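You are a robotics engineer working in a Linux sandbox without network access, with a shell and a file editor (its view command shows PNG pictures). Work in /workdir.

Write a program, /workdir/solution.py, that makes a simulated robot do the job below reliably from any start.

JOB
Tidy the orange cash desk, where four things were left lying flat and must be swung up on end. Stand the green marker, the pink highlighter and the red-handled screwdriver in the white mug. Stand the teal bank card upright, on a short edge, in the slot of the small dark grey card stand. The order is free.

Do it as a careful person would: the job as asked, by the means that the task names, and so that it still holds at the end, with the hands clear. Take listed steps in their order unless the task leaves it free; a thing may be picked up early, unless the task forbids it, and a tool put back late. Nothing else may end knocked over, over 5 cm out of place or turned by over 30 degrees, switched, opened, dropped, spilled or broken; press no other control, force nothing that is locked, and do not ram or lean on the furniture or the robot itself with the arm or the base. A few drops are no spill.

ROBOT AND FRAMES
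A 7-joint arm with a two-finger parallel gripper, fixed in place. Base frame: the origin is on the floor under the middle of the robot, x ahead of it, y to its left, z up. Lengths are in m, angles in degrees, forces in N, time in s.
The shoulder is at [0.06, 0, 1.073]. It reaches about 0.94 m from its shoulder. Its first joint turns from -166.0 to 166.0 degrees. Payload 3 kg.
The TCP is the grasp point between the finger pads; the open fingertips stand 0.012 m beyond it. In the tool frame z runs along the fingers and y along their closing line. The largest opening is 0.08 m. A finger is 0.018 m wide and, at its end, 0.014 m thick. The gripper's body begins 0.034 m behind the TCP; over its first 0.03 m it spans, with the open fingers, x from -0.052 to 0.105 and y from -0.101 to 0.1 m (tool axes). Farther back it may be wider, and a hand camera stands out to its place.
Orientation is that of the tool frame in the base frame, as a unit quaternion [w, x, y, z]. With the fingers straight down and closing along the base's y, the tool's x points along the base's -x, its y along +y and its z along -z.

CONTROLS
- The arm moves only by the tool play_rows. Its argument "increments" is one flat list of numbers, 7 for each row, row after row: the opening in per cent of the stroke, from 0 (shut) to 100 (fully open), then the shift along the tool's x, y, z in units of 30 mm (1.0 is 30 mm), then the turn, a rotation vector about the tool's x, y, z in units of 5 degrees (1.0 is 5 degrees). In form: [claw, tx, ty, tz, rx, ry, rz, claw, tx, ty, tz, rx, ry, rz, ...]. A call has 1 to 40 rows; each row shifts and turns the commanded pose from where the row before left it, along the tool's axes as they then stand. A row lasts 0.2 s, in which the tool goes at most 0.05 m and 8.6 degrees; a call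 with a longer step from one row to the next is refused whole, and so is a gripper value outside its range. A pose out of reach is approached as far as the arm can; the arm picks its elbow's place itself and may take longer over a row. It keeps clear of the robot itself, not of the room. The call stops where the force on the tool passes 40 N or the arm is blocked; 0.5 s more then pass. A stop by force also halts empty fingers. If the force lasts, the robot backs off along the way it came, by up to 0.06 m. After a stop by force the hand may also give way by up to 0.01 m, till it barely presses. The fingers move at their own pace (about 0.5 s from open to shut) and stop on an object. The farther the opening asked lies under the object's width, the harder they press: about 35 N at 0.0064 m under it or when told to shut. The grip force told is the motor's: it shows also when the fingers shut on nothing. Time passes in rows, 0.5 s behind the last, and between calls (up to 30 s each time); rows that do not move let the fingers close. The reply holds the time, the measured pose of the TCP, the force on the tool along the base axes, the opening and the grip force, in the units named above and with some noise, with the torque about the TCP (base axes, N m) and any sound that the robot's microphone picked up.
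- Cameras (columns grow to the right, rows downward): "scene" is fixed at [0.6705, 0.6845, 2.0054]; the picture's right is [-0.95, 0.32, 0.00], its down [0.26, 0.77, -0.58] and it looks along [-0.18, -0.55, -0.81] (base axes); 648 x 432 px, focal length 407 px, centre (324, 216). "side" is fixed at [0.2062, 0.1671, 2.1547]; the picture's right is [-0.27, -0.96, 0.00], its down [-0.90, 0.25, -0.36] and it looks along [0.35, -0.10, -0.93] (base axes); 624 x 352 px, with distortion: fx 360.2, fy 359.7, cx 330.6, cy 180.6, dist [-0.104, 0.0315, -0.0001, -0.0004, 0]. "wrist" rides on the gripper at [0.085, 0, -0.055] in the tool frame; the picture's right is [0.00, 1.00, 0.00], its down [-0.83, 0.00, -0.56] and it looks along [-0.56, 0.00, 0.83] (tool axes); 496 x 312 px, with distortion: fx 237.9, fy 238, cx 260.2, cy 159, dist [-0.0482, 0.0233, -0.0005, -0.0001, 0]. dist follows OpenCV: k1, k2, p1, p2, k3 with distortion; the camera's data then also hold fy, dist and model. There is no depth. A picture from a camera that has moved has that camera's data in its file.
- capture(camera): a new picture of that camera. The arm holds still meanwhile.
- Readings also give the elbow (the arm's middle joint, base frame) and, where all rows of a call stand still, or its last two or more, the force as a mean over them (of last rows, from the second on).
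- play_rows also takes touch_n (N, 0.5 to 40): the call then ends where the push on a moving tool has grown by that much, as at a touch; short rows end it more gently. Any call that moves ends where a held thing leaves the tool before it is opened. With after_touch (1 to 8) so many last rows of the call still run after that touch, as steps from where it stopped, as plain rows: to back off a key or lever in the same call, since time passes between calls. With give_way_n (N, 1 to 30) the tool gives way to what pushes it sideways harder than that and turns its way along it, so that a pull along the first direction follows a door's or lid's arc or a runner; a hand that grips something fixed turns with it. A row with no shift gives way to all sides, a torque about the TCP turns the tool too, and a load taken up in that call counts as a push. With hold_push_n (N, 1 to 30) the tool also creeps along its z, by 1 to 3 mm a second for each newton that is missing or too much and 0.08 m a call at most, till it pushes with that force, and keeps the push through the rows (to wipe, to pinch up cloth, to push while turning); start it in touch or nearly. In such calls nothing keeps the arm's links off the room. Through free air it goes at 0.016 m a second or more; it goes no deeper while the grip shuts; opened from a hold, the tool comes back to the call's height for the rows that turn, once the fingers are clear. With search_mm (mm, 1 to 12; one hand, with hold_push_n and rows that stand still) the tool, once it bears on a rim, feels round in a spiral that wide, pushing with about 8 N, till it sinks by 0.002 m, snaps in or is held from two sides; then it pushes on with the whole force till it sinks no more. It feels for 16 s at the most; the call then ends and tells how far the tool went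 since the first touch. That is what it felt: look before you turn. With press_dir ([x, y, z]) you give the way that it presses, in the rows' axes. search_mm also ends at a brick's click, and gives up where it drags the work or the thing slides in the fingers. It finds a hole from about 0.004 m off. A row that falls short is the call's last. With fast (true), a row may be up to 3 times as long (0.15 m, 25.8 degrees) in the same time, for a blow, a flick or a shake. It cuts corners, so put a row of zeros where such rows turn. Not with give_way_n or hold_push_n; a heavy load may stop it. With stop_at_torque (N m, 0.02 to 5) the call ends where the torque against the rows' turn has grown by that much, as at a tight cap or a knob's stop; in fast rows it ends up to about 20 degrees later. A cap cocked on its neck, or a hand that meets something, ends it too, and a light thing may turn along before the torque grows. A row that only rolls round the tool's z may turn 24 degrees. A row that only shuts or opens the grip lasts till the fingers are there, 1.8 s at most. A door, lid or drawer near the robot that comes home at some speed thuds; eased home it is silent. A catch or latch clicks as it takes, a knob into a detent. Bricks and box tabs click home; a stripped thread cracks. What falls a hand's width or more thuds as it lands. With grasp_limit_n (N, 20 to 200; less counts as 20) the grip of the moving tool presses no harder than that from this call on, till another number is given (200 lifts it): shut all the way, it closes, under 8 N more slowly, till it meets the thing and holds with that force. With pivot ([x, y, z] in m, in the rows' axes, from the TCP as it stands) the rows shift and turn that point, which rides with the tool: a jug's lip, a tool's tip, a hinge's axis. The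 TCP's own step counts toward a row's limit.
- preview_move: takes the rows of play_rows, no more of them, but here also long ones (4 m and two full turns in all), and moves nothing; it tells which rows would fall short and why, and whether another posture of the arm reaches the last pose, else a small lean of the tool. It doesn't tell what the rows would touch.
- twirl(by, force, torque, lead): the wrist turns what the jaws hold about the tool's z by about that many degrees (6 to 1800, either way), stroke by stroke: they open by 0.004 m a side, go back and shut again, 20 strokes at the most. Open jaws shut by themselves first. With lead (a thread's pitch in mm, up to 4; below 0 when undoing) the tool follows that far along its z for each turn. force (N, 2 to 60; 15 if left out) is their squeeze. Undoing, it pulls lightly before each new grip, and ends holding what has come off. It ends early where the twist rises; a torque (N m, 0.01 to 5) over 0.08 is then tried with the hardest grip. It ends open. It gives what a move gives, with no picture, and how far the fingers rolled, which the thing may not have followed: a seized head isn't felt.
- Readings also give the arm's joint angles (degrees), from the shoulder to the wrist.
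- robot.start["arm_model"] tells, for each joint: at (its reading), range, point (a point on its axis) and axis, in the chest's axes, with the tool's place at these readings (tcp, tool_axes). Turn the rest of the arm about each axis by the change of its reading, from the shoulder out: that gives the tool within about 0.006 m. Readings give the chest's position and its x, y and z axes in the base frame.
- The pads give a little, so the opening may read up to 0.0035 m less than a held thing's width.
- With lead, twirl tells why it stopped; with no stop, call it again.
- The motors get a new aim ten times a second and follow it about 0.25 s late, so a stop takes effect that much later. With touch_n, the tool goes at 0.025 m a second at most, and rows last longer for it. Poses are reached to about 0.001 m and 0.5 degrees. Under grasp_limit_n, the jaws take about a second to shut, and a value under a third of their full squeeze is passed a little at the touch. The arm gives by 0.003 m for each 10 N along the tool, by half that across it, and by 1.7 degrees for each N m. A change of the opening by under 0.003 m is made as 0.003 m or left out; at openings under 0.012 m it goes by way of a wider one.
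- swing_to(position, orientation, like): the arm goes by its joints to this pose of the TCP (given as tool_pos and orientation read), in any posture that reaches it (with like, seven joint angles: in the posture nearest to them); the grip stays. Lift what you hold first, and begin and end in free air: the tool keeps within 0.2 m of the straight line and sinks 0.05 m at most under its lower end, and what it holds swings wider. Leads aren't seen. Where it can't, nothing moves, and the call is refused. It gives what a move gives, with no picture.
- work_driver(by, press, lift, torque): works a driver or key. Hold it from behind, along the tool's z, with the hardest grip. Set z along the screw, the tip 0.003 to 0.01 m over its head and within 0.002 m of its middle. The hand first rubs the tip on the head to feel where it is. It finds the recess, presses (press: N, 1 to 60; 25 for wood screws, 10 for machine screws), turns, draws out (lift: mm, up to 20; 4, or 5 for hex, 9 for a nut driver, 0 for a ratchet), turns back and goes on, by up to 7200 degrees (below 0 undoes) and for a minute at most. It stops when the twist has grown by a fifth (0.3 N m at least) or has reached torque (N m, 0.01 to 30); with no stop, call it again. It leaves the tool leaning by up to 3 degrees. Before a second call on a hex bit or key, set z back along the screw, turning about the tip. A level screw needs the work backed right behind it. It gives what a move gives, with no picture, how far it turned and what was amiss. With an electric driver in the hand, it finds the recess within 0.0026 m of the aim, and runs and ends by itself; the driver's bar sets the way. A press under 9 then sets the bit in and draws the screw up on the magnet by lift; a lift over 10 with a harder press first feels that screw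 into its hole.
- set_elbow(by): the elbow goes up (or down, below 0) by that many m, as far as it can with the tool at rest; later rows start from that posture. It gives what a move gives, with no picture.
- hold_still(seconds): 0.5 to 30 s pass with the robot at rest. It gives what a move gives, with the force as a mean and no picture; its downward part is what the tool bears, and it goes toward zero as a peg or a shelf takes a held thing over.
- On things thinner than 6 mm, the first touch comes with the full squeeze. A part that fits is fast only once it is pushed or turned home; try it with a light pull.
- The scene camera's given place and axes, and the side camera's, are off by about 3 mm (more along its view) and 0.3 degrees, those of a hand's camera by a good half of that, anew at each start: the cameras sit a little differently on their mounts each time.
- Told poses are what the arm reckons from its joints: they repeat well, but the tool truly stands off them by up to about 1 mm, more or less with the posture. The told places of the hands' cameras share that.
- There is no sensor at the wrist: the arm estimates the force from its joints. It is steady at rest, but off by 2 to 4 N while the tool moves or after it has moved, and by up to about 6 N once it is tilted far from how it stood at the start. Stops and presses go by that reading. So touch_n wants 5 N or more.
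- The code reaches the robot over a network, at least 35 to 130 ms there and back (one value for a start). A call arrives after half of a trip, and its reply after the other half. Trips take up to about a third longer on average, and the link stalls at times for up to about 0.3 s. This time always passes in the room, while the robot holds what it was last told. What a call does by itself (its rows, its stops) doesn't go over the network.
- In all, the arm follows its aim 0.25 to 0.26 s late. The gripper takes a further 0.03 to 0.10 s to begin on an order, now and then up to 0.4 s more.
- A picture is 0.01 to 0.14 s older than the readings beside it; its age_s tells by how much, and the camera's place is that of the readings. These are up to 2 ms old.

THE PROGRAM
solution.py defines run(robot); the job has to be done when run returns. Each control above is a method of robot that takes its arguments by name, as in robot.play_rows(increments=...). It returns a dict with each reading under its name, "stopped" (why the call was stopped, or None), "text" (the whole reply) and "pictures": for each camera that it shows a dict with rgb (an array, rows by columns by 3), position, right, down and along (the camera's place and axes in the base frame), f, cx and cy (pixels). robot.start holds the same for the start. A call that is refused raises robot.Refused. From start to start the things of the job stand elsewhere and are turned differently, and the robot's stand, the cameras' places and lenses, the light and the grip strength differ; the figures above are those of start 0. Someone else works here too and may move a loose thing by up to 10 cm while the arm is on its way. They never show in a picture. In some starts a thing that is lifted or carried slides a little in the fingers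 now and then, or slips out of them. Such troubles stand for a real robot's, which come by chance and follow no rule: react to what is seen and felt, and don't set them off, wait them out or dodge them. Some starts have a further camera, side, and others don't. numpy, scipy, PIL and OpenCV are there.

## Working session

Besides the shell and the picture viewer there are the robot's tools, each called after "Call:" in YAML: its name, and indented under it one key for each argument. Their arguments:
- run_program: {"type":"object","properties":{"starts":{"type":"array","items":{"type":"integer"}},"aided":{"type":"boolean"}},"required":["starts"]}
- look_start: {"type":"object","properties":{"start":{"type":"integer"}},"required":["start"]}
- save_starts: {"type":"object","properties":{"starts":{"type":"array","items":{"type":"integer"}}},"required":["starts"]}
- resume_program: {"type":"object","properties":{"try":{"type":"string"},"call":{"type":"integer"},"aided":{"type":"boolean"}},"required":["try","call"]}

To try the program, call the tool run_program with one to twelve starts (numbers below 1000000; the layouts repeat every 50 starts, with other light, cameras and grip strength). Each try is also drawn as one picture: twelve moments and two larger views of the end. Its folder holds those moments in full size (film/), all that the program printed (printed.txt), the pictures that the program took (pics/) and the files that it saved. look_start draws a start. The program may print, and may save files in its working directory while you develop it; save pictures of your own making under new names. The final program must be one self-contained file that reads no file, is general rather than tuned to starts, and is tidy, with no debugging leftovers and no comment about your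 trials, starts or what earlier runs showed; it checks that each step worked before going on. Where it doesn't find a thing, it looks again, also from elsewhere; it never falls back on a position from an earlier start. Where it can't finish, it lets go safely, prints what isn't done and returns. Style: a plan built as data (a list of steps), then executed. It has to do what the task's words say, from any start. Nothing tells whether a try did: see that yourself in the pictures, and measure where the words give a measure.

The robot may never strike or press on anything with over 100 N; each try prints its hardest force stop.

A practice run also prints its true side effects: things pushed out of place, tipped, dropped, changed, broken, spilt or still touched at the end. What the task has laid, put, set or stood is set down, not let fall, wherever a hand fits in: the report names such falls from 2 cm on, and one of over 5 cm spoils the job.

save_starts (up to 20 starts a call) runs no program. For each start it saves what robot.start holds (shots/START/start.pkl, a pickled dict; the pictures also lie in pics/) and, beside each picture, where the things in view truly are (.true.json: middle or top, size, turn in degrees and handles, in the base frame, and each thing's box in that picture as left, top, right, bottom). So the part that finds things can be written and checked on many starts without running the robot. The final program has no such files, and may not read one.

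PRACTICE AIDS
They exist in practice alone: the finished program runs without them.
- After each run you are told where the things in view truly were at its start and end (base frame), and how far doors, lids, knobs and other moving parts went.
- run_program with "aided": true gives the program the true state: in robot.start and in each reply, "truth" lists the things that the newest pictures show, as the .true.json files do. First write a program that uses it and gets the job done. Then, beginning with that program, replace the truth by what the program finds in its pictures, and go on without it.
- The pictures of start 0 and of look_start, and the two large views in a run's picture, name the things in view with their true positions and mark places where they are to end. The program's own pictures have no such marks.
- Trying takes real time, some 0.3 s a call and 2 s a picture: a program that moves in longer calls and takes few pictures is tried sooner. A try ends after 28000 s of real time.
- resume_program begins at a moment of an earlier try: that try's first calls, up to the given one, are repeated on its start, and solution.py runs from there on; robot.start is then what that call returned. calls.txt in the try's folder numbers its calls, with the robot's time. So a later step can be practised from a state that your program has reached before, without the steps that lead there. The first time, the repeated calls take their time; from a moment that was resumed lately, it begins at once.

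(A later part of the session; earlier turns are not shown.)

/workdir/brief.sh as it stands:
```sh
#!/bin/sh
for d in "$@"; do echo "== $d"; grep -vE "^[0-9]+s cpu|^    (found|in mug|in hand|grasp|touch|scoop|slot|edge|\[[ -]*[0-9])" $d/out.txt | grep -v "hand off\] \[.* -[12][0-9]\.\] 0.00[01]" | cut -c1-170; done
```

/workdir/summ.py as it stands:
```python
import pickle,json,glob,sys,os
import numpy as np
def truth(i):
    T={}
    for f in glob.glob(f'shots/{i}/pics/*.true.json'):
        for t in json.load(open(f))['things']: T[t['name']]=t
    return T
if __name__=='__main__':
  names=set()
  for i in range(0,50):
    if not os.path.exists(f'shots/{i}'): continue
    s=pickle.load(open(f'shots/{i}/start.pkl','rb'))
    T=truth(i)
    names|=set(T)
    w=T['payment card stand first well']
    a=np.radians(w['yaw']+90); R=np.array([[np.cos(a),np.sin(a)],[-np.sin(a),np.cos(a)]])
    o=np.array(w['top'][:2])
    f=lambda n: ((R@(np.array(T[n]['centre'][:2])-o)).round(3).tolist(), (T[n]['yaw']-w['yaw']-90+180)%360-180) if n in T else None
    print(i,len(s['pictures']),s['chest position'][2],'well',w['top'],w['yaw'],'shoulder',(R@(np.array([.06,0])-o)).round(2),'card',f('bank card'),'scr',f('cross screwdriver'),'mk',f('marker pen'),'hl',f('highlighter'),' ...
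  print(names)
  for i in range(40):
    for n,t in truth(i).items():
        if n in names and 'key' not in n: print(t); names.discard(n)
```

Call:
run_program:
  starts: [58,52,54,55,57,59,61,63,65,66]
  aided: true

```text
start 58: the program ran to its end; ended at 443 s after 284 calls; force stops 0; side effects: none; picture: runs/039_start58/film.png
truly, at the start (base frame, m): marker pen middle [0.643, 0.229, 1.119], turned -146.0 degrees; mug middle [0.667, 0.419, 1.157], turned 152.0 degrees; highlighter middle [0.446, 0.268, 1.118], turned -53.0 degrees; cross screwdriver middle [0.559, 0.145, 1.117], turned -90.0 degrees; bank card middle [0.387, 0.385, 1.11], turned -90.0 degrees; payment card stand first well top [0.45, -0.105, 1.122], turned -90.0 degrees; card terminal enter key middle [0.397, 0.019, 1.153], slid to -0.0 (shut 0.0, open 0.003); payment card stand middle [0.45, -0.105, 1.131], turned -90.0 degrees; card terminal nine key middle [0.423, 0.019, 1.153], slid to -0.0 (shut 0.0, open 0.003); card terminal six key middle [0.449, 0.019, 1.153], slid to -0.0 (shut 0.0, open 0.003); card terminal three key middle [0.475, 0.019, 1.153], slid to -0.0 (shut 0.0, open 0.003); card terminal zero key middle [0.397, 0.045, 1.153], slid to -0.0 (shut 0.0, open 0.003); card terminal eight key middle [0.423, 0.045, 1.153], slid to -0.0 (shut 0.0, open 0.003); card terminal five key middle [0.449, 0.045, 1.153], slid to -0.0 (shut 0.0, open 0.003); card terminal two key middle [0.475, 0.045, 1.153], slid to -0.0 (shut 0.0, open 0.003); card terminal clear key middle [0.397, 0.071, 1.153], slid to -0.0 (shut 0.0, open 0.003)
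truly, at the end (base frame, m): marker pen middle [0.703, 0.396, 1.185], turned -45.0 degrees; mug middle [0.668, 0.419, 1.157], turned 154.0 degrees; highlighter middle [0.685, 0.43, 1.178], turned 49.0 degrees; cross screwdriver middle [0.658, 0.411, 1.187], turned -131.0 degrees; bank card middle [0.45, -0.104, 1.165], turned 90.0 degrees; payment card stand first well top [0.45, -0.103, 1.122], turned -90.0 degrees
truly, parts that move: card terminal enter key slides from 0 (shut) to 3 (open) mm: -0 at the start, -0 to -0 on the way, -0 at the end; card terminal nine key slides from 0 (shut) to 3 (open) mm: -0 at the start, -0 to -0 on the way, -0 at the end; card terminal six key slides from 0 (shut) to 3 (open) mm: -0 at the start, -0 to -0 on the way, -0 at the end; card terminal three key slides from 0 (shut) to 3 (open) mm: -0 at the start, -0 to -0 on the way, -0 at the end; card terminal zero key slides from 0 (shut) to 3 (open) mm: -0 at the start, -0 to -0 on the way, -0 at the end; card terminal eight key slides from 0 (shut) to 3 (open) mm: -0 at the start, -0 to -0 on the way, -0 at the end; card terminal five key slides from 0 (shut) to 3 (open) mm: -0 at the start, -0 to -0 on the way, -0 at the end; card terminal two key slides from 0 (shut) to 3 (open) mm: -0 at the start, -0 to -0 on the way, -0 at the end

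start 52: the program ran to its end; ended at 1568 s after 977 calls; force stops 1, the hardest at 40 N; side effects: none; picture: runs/039_start52/film.png
truly, at the start (base frame, m): marker pen middle [0.283, 0.628, 1.119], turned 3.0 degrees; mug middle [0.257, 0.826, 1.157], turned 92.0 degrees; highlighter middle [0.425, 0.59, 1.118], turned 125.0 degrees; cross screwdriver middle [0.328, 0.462, 1.117], turned -45.0 degrees; bank card middle [0.037, 0.511, 1.11], turned -45.0 degrees; payment card stand first well top [0.428, 0.209, 1.122], turned -45.0 degrees; card terminal clear key middle [0.266, 0.296, 1.153], slid to -0.0 (shut 0.0, open 0.003); card terminal seven key middle [0.284, 0.314, 1.153], slid to -0.0 (shut 0.0, open 0.003); card terminal zero key middle [0.284, 0.277, 1.153], slid to -0.0 (shut 0.0, open 0.003); card terminal four key middle [0.303, 0.332, 1.153], slid to -0.0 (shut 0.0, open 0.003); card terminal eight key middle [0.303, 0.296, 1.153], slid to -0.0 (shut 0.0, open 0.003); card terminal enter key middle [0.303, 0.259, 1.153], slid to -0.0 (shut 0.0, open 0.003); card terminal five key middle [0.321, 0.314, 1.153], slid to -0.0 (shut 0.0, open 0.003); card terminal one key middle [0.321, 0.351, 1.153], slid to -0.0 (shut 0.0, open 0.003); card terminal nine key middle [0.321, 0.277, 1.153], slid to -0.0 (shut 0.0, open 0.003); card terminal two key middle [0.339, 0.332, 1.153], slid to -0.0 (shut 0.0, open 0.003)
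truly, at the end (base frame, m): marker pen middle [0.242, 0.822, 1.184], turned 31.0 degrees; mug middle [0.257, 0.826, 1.157], turned 91.0 degrees; highlighter middle [0.275, 0.822, 1.178], turned -125.0 degrees; cross screwdriver middle [0.268, 0.786, 1.187], turned -176.0 degrees; bank card middle [0.426, 0.208, 1.165], turned -45.0 degrees; payment card stand first well top [0.427, 0.21, 1.122], turned -45.0 degrees; card terminal one key middle [0.321, 0.351, 1.153], slid to -0.0 (shut 0.0, open 0.003); card terminal four key middle [0.303, 0.332, 1.153], slid to -0.0 (shut 0.0, open 0.003); card terminal two key middle [0.339, 0.332, 1.153], slid to -0.0 (shut 0.0, open 0.003); card terminal middle [0.343, 0.336, 1.141], turned -45.0 degrees; cash desk upper drawer middle [0.387, 0.691, 0.926], slid to 0.0 (shut 0.0, open 0.328); card terminal seven key middle [0.284, 0.314, 1.153], slid to -0.0 (shut 0.0, open 0.003)
truly, parts that move: card terminal clear key slides from 0 (shut) to 3 (open) mm: -0 at the start, -0 to -0 on the way, -0 at the end; card terminal seven key slides from 0 (shut) to 3 (open) mm: -0 at the start, -0 to -0 on the way, -0 at the end; card terminal zero key slides from 0 (shut) to 3 (open) mm: -0 at the start, -0 to -0 on the way, -0 at the end; card terminal four key slides from 0 (shut) to 3 (open) mm: -0 at the start, -0 to -0 on the way, -0 at the end; card terminal eight key slides from 0 (shut) to 3 (open) mm: -0 at the start, -0 to -0 on the way, -0 at the end; card terminal enter key slides from 0 (shut) to 3 (open) mm: -0 at the start, -0 to -0 on the way, -0 at the end; card terminal five key slides from 0 (shut) to 3 (open) mm: -0 at the start, -0 to -0 on the way, -0 at the end; card terminal one key slides from 0 (shut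) to 3 (open) mm: -0 at the start, -0 to -0 on the way, -0 at the end

start 54: the program ran to its end; ended at 395 s after 243 calls; force stops 0; side effects: none; picture: runs/039_start54/film.png
truly, at the start (base frame, m): marker pen middle [0.375, 0.29, 1.119], turned 40.0 degrees; mug middle [0.673, 0.367, 1.157], turned 162.0 degrees; highlighter middle [0.489, 0.363, 1.118], turned 97.0 degrees; cross screwdriver middle [0.559, 0.145, 1.117], turned -90.0 degrees; bank card middle [0.387, 0.385, 1.11], turned -90.0 degrees; payment card stand first well top [0.45, -0.105, 1.122], turned -90.0 degrees; card terminal clear key middle [0.397, 0.071, 1.153], slid to -0.0 (shut 0.0, open 0.003)
truly, at the end (base frame, m): marker pen middle [0.712, 0.349, 1.185], turned -35.0 degrees; mug middle [0.673, 0.368, 1.157], turned 162.0 degrees; highlighter middle [0.692, 0.384, 1.178], turned 88.0 degrees; cross screwdriver middle [0.681, 0.339, 1.188], turned 96.0 degrees; bank card middle [0.452, -0.106, 1.165], turned 90.0 degrees; payment card stand first well top [0.45, -0.107, 1.122], turned -90.0 degrees; card terminal one key middle [0.475, 0.071, 1.153], slid to -0.0 (shut 0.0, open 0.003); card terminal four key middle [0.449, 0.071, 1.153], slid to -0.0 (shut 0.0, open 0.003); card terminal two key middle [0.475, 0.045, 1.153], slid to -0.0 (shut 0.0, open 0.003); card terminal middle [0.48, 0.045, 1.141], turned -90.0 degrees; card terminal seven key middle [0.423, 0.071, 1.153], slid to -0.0 (shut 0.0, open 0.003); card terminal five key middle [0.449, 0.045, 1.153], slid to -0.0 (shut 0.0, open 0.003); card terminal three key middle [0.475, 0.019, 1.153], slid to -0.0 (shut 0.0, open 0.003); card terminal eight key middle [0.423, 0.045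, 1.153], slid to -0.0 (shut 0.0, open 0.003); card terminal clear key middle [0.397, 0.071, 1.153], slid to -0.0 (shut 0.0, open 0.003); card terminal six key middle [0.449, 0.019, 1.153], slid to -0.0 (shut 0.0, open 0.003)
truly, parts that move: card terminal clear key slides from 0 (shut) to 3 (open) mm: -0 at the start, -0 to -0 on the way, -0 at the end; card terminal seven key slides from 0 (shut) to 3 (open) mm: -0 at the start, -0 to -0 on the way, -0 at the end; card terminal zero key slides from 0 (shut) to 3 (open) mm: -0 at the start, -0 to -0 on the way, -0 at the end; card terminal four key slides from 0 (shut) to 3 (open) mm: -0 at the start, -0 to -0 on the way, -0 at the end; card terminal eight key slides from 0 (shut) to 3 (open) mm: -0 at the start, -0 to -0 on the way, -0 at the end; card terminal enter key slides from 0 (shut) to 3 (open) mm: -0 at the start, -0 to -0 on the way, -0 at the end; card terminal one key slides from 0 (shut) to 3 (open) mm: -0 at the start, -0 to -0 on the way, -0 at the end; card terminal five key slides from 0 (shut) to 3 (open) mm: -0 at the start, -0 to -0 on the way, -0 at the end

start 55: the program ran to its end; ended at 368 s after 227 calls; force stops 0; side effects: none; picture: runs/039_start55/film.png
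truly, at the start (base frame, m): marker pen middle [0.456, -0.134, 1.119], turned 48.0 degrees; mug middle [0.817, -0.383, 1.157], turned 30.0 degrees; highlighter middle [0.564, -0.247, 1.118], turned 128.0 degrees; cross screwdriver middle [0.462, -0.328, 1.117], turned -135.0 degrees; bank card middle [0.511, -0.037, 1.11], turned -135.0 degrees; payment card stand first well top [0.209, -0.428, 1.122], turned -135.0 degrees
truly, at the end (base frame, m): marker pen middle [0.794, -0.413, 1.184], turned -112.0 degrees; mug middle [0.817, -0.383, 1.157], turned 30.0 degrees; highlighter middle [0.821, -0.382, 1.178], turned -148.0 degrees; cross screwdriver middle [0.785, -0.375, 1.186], turned 100.0 degrees; bank card middle [0.211, -0.427, 1.165], turned 45.0 degrees; payment card stand first well top [0.21, -0.426, 1.122], turned -135.0 degrees; cash desk upper drawer middle [0.691, -0.387, 0.926], slid to 0.0 (shut 0.0, open 0.328); card terminal one key middle [0.351, -0.321, 1.153], slid to -0.0 (shut 0.0, open 0.003); card terminal four key middle [0.332, -0.303, 1.153], slid to -0.0 (shut 0.0, open 0.003)
truly, parts that move: card terminal clear key slides from 0 (shut) to 3 (open) mm: -0 at the start, -0 to -0 on the way, -0 at the end; card terminal seven key slides from 0 (shut) to 3 (open) mm: -0 at the start, -0 to -0 on the way, -0 at the end; card terminal four key slides from 0 (shut) to 3 (open) mm: -0 at the start, -0 to -0 on the way, -0 at the end; card terminal one key slides from 0 (shut) to 3 (open) mm: -0 at the start, -0 to -0 on the way, -0 at the end; card terminal zero key slides from 0 (shut) to 3 (open) mm: -0 at the start, -0 to -0 on the way, -0 at the end; card terminal eight key slides from 0 (shut) to 3 (open) mm: -0 at the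 start, -0 to -0 on the way, -0 at the end; card terminal five key slides from 0 (shut) to 3 (open) mm: -0 at the start, -0 to -0 on the way, -0 at the end; card terminal two key slides from 0 (shut) to 3 (open) mm: -0 at the start, -0 to -0 on the way, -0 at the end

start 57: the program ran to its end; ended at 401 s after 244 calls; force stops 0; side effects: none; picture: runs/039_start57/film.png
truly, at the start (base frame, m): marker pen middle [0.375, 0.256, 1.119], turned 35.0 degrees; mug middle [0.747, 0.258, 1.157], turned -15.0 degrees; highlighter middle [0.706, 0.102, 1.118], turned 100.0 degrees; cross screwdriver middle [0.559, 0.095, 1.117], turned -90.0 degrees; bank card middle [0.387, 0.335, 1.11], turned -90.0 degrees; payment card stand first well top [0.45, -0.155, 1.122], turned -90.0 degrees; card terminal four key middle [0.449, 0.021, 1.153], slid to -0.0 (shut 0.0, open 0.003); card terminal one key middle [0.475, 0.021, 1.153], slid to -0.0 (shut 0.0, open 0.003); card terminal seven key middle [0.423, 0.021, 1.153], slid to -0.0 (shut 0.0, open 0.003); card terminal five key middle [0.449, -0.005, 1.153], slid to -0.0 (shut 0.0, open 0.003); card terminal two key middle [0.475, -0.005, 1.153], slid to -0.0 (shut 0.0, open 0.003); card terminal eight key middle [0.423, -0.005, 1.153], slid to -0.0 (shut 0.0, open 0.003); card terminal clear key middle [0.397, 0.021, 1.153], slid to -0.0 (shut 0.0, open 0.003); card terminal six key middle [0.449, -0.031, 1.153], slid to -0.0 (shut 0.0, open 0.003); card terminal three key middle [0.475, -0.031, 1.153], slid to -0.0 (shut 0.0, open 0.003); card terminal zero key middle [0.397, -0.005, 1.153], slid to -0.0 (shut 0.0, open 0.003)
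truly, at the end (base frame, m): marker pen middle [0.738, 0.282, 1.185], turned 52.0 degrees; mug middle [0.747, 0.258, 1.157], turned -15.0 degrees; highlighter middle [0.743, 0.253, 1.178], turned 13.0 degrees; cross screwdriver middle [0.709, 0.267, 1.185], turned 77.0 degrees; bank card middle [0.452, -0.154, 1.165], turned 90.0 degrees; payment card stand first well top [0.45, -0.154, 1.122], turned -90.0 degrees; card terminal one key middle [0.475, 0.021, 1.153], slid to -0.0 (shut 0.0, open 0.003); card terminal four key middle [0.449, 0.021, 1.153], slid to -0.0 (shut 0.0, open 0.003); card terminal two key middle [0.475, -0.005, 1.153], slid to -0.0 (shut 0.0, open 0.003); card terminal middle [0.48, -0.005, 1.141], turned -90.0 degrees; card terminal seven key middle [0.423, 0.021, 1.153], slid to -0.0 (shut 0.0, open 0.003); card terminal five key middle [0.449, -0.005, 1.153], slid to -0.0 (shut 0.0, open 0.003); card terminal three key middle [0.475, -0.031, 1.153], slid to -0.0 (shut 0.0, open 0.003); card terminal eight key middle [0.423, -0.005, 1.153], slid to -0.0 (shut 0.0, open 0.003); card terminal clear key middle [0.397, 0.021, 1.153], slid to -0.0 (shut 0.0, open 0.003); card terminal six key middle [0.449, -0.031, 1.153], slid to -0.0 (shut 0.0, open 0.003)
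truly, parts that move: card terminal four key slides from 0 (shut) to 3 (open) mm: -0 at the start, -0 to -0 on the way, -0 at the end; card terminal one key slides from 0 (shut) to 3 (open) mm: -0 at the start, -0 to -0 on the way, -0 at the end; card terminal seven key slides from 0 (shut) to 3 (open) mm: -0 at the start, -0 to -0 on the way, -0 at the end; card terminal five key slides from 0 (shut) to 3 (open) mm: -0 at the start, -0 to -0 on the way, -0 at the end; card terminal two key slides from 0 (shut) to 3 (open) mm: -0 at the start, -0 to -0 on the way, -0 at the end; card terminal eight key slides from 0 (shut) to 3 (open) mm: -0 at the start, -0 to -0 on the way, -0 at the end; card terminal clear key slides from 0 (shut) to 3 (open) mm: -0 at the start, -0 to -0 on the way, -0 at the end; card terminal six key slides from 0 (shut) to 3 (open) mm: -0 at the start, -0 to -0 on the way, -0 at the end

start 59: the program ran to its end; ended at 820 s after 624 calls; force stops 0; side effects: bank card on the floor; picture: runs/039_start59/film.png
truly, at the start (base frame, m): marker pen middle [0.142, 0.607, 1.119], turned -115.0 degrees; mug middle [0.246, 0.813, 1.157], turned -60.0 degrees; highlighter middle [0.457, 0.58, 1.118], turned 69.0 degrees; cross screwdriver middle [0.328, 0.462, 1.117], turned -45.0 degrees; bank card middle [0.037, 0.511, 1.11], turned -45.0 degrees; payment card stand first well top [0.428, 0.209, 1.122], turned -45.0 degrees
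truly, at the end (base frame, m): marker pen middle [0.262, 0.829, 1.185], turned -14.0 degrees; mug middle [0.246, 0.813, 1.157], turned -61.0 degrees; highlighter middle [0.221, 0.845, 1.178], turned -39.0 degrees; cross screwdriver middle [0.247, 0.804, 1.188], turned 128.0 degrees; payment card stand first well top [0.428, 0.209, 1.122], turned -45.0 degrees; card terminal one key middle [0.321, 0.351, 1.153], slid to -0.0 (shut 0.0, open 0.003); card terminal four key middle [0.303, 0.332, 1.153], slid to -0.0 (shut 0.0, open 0.003); card terminal two key middle [0.339, 0.332, 1.153], slid to -0.0 (shut 0.0, open 0.003); card terminal middle [0.343, 0.336, 1.141], turned -45.0 degrees
truly, parts that move: card terminal clear key slides from 0 (shut) to 3 (open) mm: -0 at the start, -0 to -0 on the way, -0 at the end; card terminal seven key slides from 0 (shut) to 3 (open) mm: -0 at the start, -0 to -0 on the way, -0 at the end; card terminal four key slides from 0 (shut) to 3 (open) mm: -0 at the start, -0 to -0 on the way, -0 at the end; card terminal one key slides from 0 (shut) to 3 (open) mm: -0 at the start, -0 to -0 on the way, -0 at the end; card terminal zero key slides from 0 (shut) to 3 (open) mm: -0 at the start, -0 to -0 on the way, -0 at the end; card terminal eight key slides from 0 (shut) to 3 (open) mm: -0 at the start, -0 to -0 on the way, -0 at the end; card terminal five key slides from 0 (shut) to 3 (open) mm: -0 at the start, -0 to -0 on the way, -0 at the end; card terminal two key slides from 0 (shut) to 3 (open) mm: -0 at the start, -0 to -0 on the way, -0 at the end

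start 61: the program ran to its end; ended at 363 s after 227 calls; force stops 0; side effects: none; picture: runs/039_start61/film.png
truly, at the start (base frame, m): marker pen middle [0.52, 0.411, 1.119], turned 17.0 degrees; mug middle [0.736, 0.258, 1.157], turned -26.0 degrees; highlighter middle [0.532, 0.208, 1.118], turned -129.0 degrees; cross screwdriver middle [0.559, 0.095, 1.117], turned -90.0 degrees; bank card middle [0.387, 0.335, 1.11], turned -90.0 degrees; payment card stand first well top [0.45, -0.155, 1.122], turned -90.0 degrees; card terminal clear key middle [0.397, 0.021, 1.153], slid to -0.0 (shut 0.0, open 0.003); card terminal seven key middle [0.423, 0.021, 1.153], slid to -0.0 (shut 0.0, open 0.003)
truly, at the end (base frame, m): marker pen middle [0.723, 0.291, 1.185], turned -91.0 degrees; mug middle [0.736, 0.258, 1.157], turned -26.0 degrees; highlighter middle [0.718, 0.245, 1.178], turned 40.0 degrees; cross screwdriver middle [0.702, 0.249, 1.188], turned 77.0 degrees; bank card middle [0.449, -0.157, 1.165], turned 90.0 degrees; payment card stand first well top [0.45, -0.157, 1.122], turned -90.0 degrees; card terminal one key middle [0.475, 0.021, 1.153], slid to -0.0 (shut 0.0, open 0.003); card terminal two key middle [0.475, -0.005, 1.153], slid to -0.0 (shut 0.0, open 0.003); card terminal four key middle [0.449, 0.021, 1.153], slid to -0.0 (shut 0.0, open 0.003); card terminal middle [0.48, -0.005, 1.141], turned -90.0 degrees; card terminal three key middle [0.475, -0.031, 1.153], slid to -0.0 (shut 0.0, open 0.003); card terminal five key middle [0.449, -0.005, 1.153], slid to -0.0 (shut 0.0, open 0.003); card terminal seven key middle [0.423, 0.021, 1.153], slid to -0.0 (shut 0.0, open 0.003); card terminal six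 key middle [0.449, -0.031, 1.153], slid to -0.0 (shut 0.0, open 0.003); card terminal eight key middle [0.423, -0.005, 1.153], slid to -0.0 (shut 0.0, open 0.003); pay sign middle [0.75, -0.155, 1.153], turned -90.0 degrees
truly, parts that move: card terminal clear key slides from 0 (shut) to 3 (open) mm: -0 at the start, -0 to -0 on the way, -0 at the end; card terminal seven key slides from 0 (shut) to 3 (open) mm: -0 at the start, -0 to -0 on the way, -0 at the end; card terminal one key slides from 0 (shut) to 3 (open) mm: -0 at the start, -0 to -0 on the way, -0 at the end; card terminal four key slides from 0 (shut) to 3 (open) mm: -0 at the start, -0 to -0 on the way, -0 at the end; card terminal two key slides from 0 (shut) to 3 (open) mm: -0 at the start, -0 to -0 on the way, -0 at the end; card terminal five key slides from 0 (shut) to 3 (open) mm: -0 at the start, -0 to -0 on the way, -0 at the end; card terminal eight key slides from 0 (shut) to 3 (open) mm: -0 at the start, -0 to -0 on the way, -0 at the end; card terminal zero key slides from 0 (shut) to 3 (open) mm: -0 at the start, -0 to -0 on the way, -0 at the end

start 63: the program ran to its end; ended at 425 s after 275 calls; force stops 0; side effects: none; picture: runs/039_start63/film.png
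truly, at the start (base frame, m): marker pen middle [0.519, 0.25, 1.119], turned 100.0 degrees; mug middle [0.548, 0.401, 1.157], turned 127.0 degrees; highlighter middle [0.74, 0.383, 1.118], turned -125.0 degrees; cross screwdriver middle [0.609, 0.145, 1.117], turned -90.0 degrees; bank card middle [0.437, 0.385, 1.11], turned -90.0 degrees; payment card stand first well top [0.5, -0.105, 1.122], turned -90.0 degrees; card terminal clear key middle [0.447, 0.071, 1.153], slid to -0.0 (shut 0.0, open 0.003)
truly, at the end (base frame, m): marker pen middle [0.559, 0.412, 1.185], turned -89.0 degrees; mug middle [0.548, 0.401, 1.157], turned 127.0 degrees; highlighter middle [0.581, 0.379, 1.178], turned -23.0 degrees; cross screwdriver middle [0.533, 0.385, 1.188], turned 172.0 degrees; bank card middle [0.5, -0.104, 1.165], turned 91.0 degrees; payment card stand first well top [0.5, -0.103, 1.122], turned -90.0 degrees; card terminal one key middle [0.525, 0.071, 1.153], slid to -0.0 (shut 0.0, open 0.003); card terminal four key middle [0.499, 0.071, 1.153], slid to -0.0 (shut 0.0, open 0.003); card terminal two key middle [0.525, 0.045, 1.153], slid to -0.0 (shut 0.0, open 0.003); card terminal seven key middle [0.473, 0.071, 1.153], slid to -0.0 (shut 0.0, open 0.003); card terminal five key middle [0.499, 0.045, 1.153], slid to -0.0 (shut 0.0, open 0.003); card terminal middle [0.53, 0.045, 1.141], turned -90.0 degrees; card terminal clear key middle [0.447, 0.071, 1.153], slid to -0.0 (shut 0.0, open 0.003); card terminal eight key middle [0.473, 0.045, 1.153], slid to -0.0 (shut 0.0, open 0.003); card terminal three key middle [0.525, 0.019, 1.153], slid to -0.0 (shut 0.0, open 0.003); card terminal six key middle [0.499, 0.019, 1.153], slid to -0.0 (shut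 0.0, open 0.003)
truly, parts that move: card terminal clear key slides from 0 (shut) to 3 (open) mm: -0 at the start, -0 to -0 on the way, -0 at the end; card terminal seven key slides from 0 (shut) to 3 (open) mm: -0 at the start, -0 to -0 on the way, -0 at the end; card terminal four key slides from 0 (shut) to 3 (open) mm: -0 at the start, -0 to -0 on the way, -0 at the end; card terminal one key slides from 0 (shut) to 3 (open) mm: -0 at the start, -0 to -0 on the way, -0 at the end; card terminal zero key slides from 0 (shut) to 3 (open) mm: -0 at the start, -0 to -0 on the way, -0 at the end; card terminal eight key slides from 0 (shut) to 3 (open) mm: -0 at the start, -0 to -0 on the way, -0 at the end; card terminal five key slides from 0 (shut) to 3 (open) mm: -0 at the start, -0 to -0 on the way, -0 at the end; card terminal two key slides from 0 (shut) to 3 (open) mm: -0 at the start, -0 to -0 on the way, -0 at the end

start 65: the program ran to its end; ended at 404 s after 248 calls; force stops 0; side effects: none; picture: runs/039_start65/film.png
truly, at the start (base frame, m): marker pen middle [0.485, -0.173, 1.119], turned 132.0 degrees; mug middle [0.831, -0.304, 1.157], turned 140.0 degrees; highlighter middle [0.57, -0.444, 1.118], turned -147.0 degrees; cross screwdriver middle [0.462, -0.328, 1.117], turned -135.0 degrees; bank card middle [0.511, -0.037, 1.11], turned -135.0 degrees; payment card stand first well top [0.209, -0.428, 1.122], turned -135.0 degrees; card terminal eight key middle [0.296, -0.303, 1.153], slid to -0.0 (shut 0.0, open 0.003); card terminal zero key middle [0.277, -0.284, 1.153], slid to -0.0 (shut 0.0, open 0.003); card terminal seven key middle [0.314, -0.284, 1.153], slid to -0.0 (shut 0.0, open 0.003);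 card terminal clear key middle [0.296, -0.266, 1.153], slid to -0.0 (shut 0.0, open 0.003); card terminal nine key middle [0.277, -0.321, 1.153], slid to -0.0 (shut 0.0, open 0.003); card terminal enter key middle [0.259, -0.303, 1.153], slid to -0.0 (shut 0.0, open 0.003); card terminal five key middle [0.314, -0.321, 1.153], slid to -0.0 (shut 0.0, open 0.003); card terminal four key middle [0.332, -0.303, 1.153], slid to -0.0 (shut 0.0, open 0.003); card terminal six key middle [0.296, -0.339, 1.153], slid to -0.0 (shut 0.0, open 0.003); card terminal two key middle [0.332, -0.339, 1.153], slid to -0.0 (shut 0.0, open 0.003)
truly, at the end (base frame, m): marker pen middle [0.85, -0.292, 1.185], turned -105.0 degrees; mug middle [0.831, -0.305, 1.157], turned 139.0 degrees; highlighter middle [0.85, -0.332, 1.178], turned -10.0 degrees; cross screwdriver middle [0.838, -0.314, 1.176], turned 73.0 degrees; bank card middle [0.207, -0.428, 1.165], turned 45.0 degrees; payment card stand first well top [0.207, -0.43, 1.122], turned -135.0 degrees; cash desk upper drawer middle [0.691, -0.387, 0.926], slid to 0.0 (shut 0.0, open 0.328); card terminal one key middle [0.351, -0.321, 1.153], slid to -0.0 (shut 0.0, open 0.003)
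truly, parts that move: card terminal eight key slides from 0 (shut) to 3 (open) mm: -0 at the start, -0 to -0 on the way, -0 at the end; card terminal zero key slides from 0 (shut) to 3 (open) mm: -0 at the start, -0 to -0 on the way, -0 at the end; card terminal seven key slides from 0 (shut) to 3 (open) mm: -0 at the start, -0 to -0 on the way, -0 at the end; card terminal clear key slides from 0 (shut) to 3 (open) mm: -0 at the start, -0 to -0 on the way, -0 at the end; card terminal nine key slides from 0 (shut) to 3 (open) mm: -0 at the start, -0 to -0 on the way, -0 at the end; card terminal enter key slides from 0 (shut) to 3 (open) mm: -0 at the start, -0 to -0 on the way, -0 at the end; card terminal five key slides from 0 (shut) to 3 (open) mm: -0 at the start, -0 to -0 on the way, -0 at the end; card terminal four key slides from 0 (shut) to 3 (open) mm: -0 at the start, -0 to -0 on the way, -0 at the end

start 66: the program ran to its end; ended at 352 s after 223 calls; force stops 0; side effects: none; picture: runs/039_start66/film.png
truly, at the start (base frame, m): marker pen middle [0.513, 0.277, 1.119], turned 110.0 degrees; mug middle [0.805, 0.392, 1.157], turned -41.0 degrees; highlighter middle [0.814, 0.204, 1.118], turned -104.0 degrees; cross screwdriver middle [0.609, 0.145, 1.117], turned -90.0 degrees; bank card middle [0.437, 0.385, 1.11], turned -90.0 degrees; payment card stand first well top [0.5, -0.105, 1.122], turned -90.0 degrees; card terminal clear key middle [0.447, 0.071, 1.153], slid to -0.0 (shut 0.0, open 0.003); card terminal zero key middle [0.447, 0.045, 1.153], slid to -0.0 (shut 0.0, open 0.003); card terminal seven key middle [0.473, 0.071, 1.153], slid to -0.0 (shut 0.0, open 0.003); card terminal enter key middle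 [0.447, 0.019, 1.153], slid to -0.0 (shut 0.0, open 0.003); card terminal eight key middle [0.473, 0.045, 1.153], slid to -0.0 (shut 0.0, open 0.003); card terminal four key middle [0.499, 0.071, 1.153], slid to -0.0 (shut 0.0, open 0.003); card terminal nine key middle [0.473, 0.019, 1.153], slid to -0.0 (shut 0.0, open 0.003); card terminal five key middle [0.499, 0.045, 1.153], slid to -0.0 (shut 0.0, open 0.003); card terminal six key middle [0.499, 0.019, 1.153], slid to -0.0 (shut 0.0, open 0.003); card terminal one key middle [0.525, 0.071, 1.153], slid to -0.0 (shut 0.0, open 0.003)
truly, at the end (base frame, m): marker pen middle [0.81, 0.388, 1.184], turned -51.0 degrees; mug middle [0.805, 0.392, 1.157], turned -41.0 degrees; highlighter middle [0.793, 0.428, 1.178], turned 88.0 degrees; cross screwdriver middle [0.767, 0.41, 1.188], turned 149.0 degrees; bank card middle [0.502, -0.102, 1.165], turned 90.0 degrees; payment card stand first well top [0.5, -0.102, 1.122], turned -90.0 degrees; card terminal one key middle [0.525, 0.071, 1.153], slid to -0.0 (shut 0.0, open 0.003); card terminal four key middle [0.499, 0.071, 1.153], slid to -0.0 (shut 0.0, open 0.003); card terminal two key middle [0.525, 0.045, 1.153], slid to -0.0 (shut 0.0, open 0.003); card terminal middle [0.53, 0.045, 1.141], turned -90.0 degrees; card terminal seven key middle [0.473, 0.071, 1.153], slid to -0.0 (shut 0.0, open 0.003); card terminal five key middle [0.499, 0.045, 1.153], slid to -0.0 (shut 0.0, open 0.003); card terminal three key middle [0.525, 0.019, 1.153], slid to -0.0 (shut 0.0, open 0.003); card terminal eight key middle [0.473, 0.045, 1.153], slid to -0.0 (shut 0.0, open 0.003); card terminal clear key middle [0.447, 0.071, 1.153], slid to -0.0 (shut 0.0, open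 0.003); card terminal six key middle [0.499, 0.019, 1.153], slid to -0.0 (shut 0.0, open 0.003)
truly, parts that move: card terminal clear key slides from 0 (shut) to 3 (open) mm: -0 at the start, -0 to -0 on the way, -0 at the end; card terminal zero key slides from 0 (shut) to 3 (open) mm: -0 at the start, -0 to -0 on the way, -0 at the end; card terminal seven key slides from 0 (shut) to 3 (open) mm: -0 at the start, -0 to -0 on the way, -0 at the end; card terminal enter key slides from 0 (shut) to 3 (open) mm: -0 at the start, -0 to -0 on the way, -0 at the end; card terminal eight key slides from 0 (shut) to 3 (open) mm: -0 at the start, -0 to -0 on the way, -0 at the end; card terminal four key slides from 0 (shut) to 3 (open) mm: -0 at the start, -0 to -0 on the way, -0 at the end; card terminal nine key slides from 0 (shut) to 3 (open) mm: -0 at the start, -0 to -0 on the way, -0 at the end; card terminal five key slides from 0 (shut) to 3 (open) mm: -0 at the start, -0 to -0 on the way, -0 at the end
```

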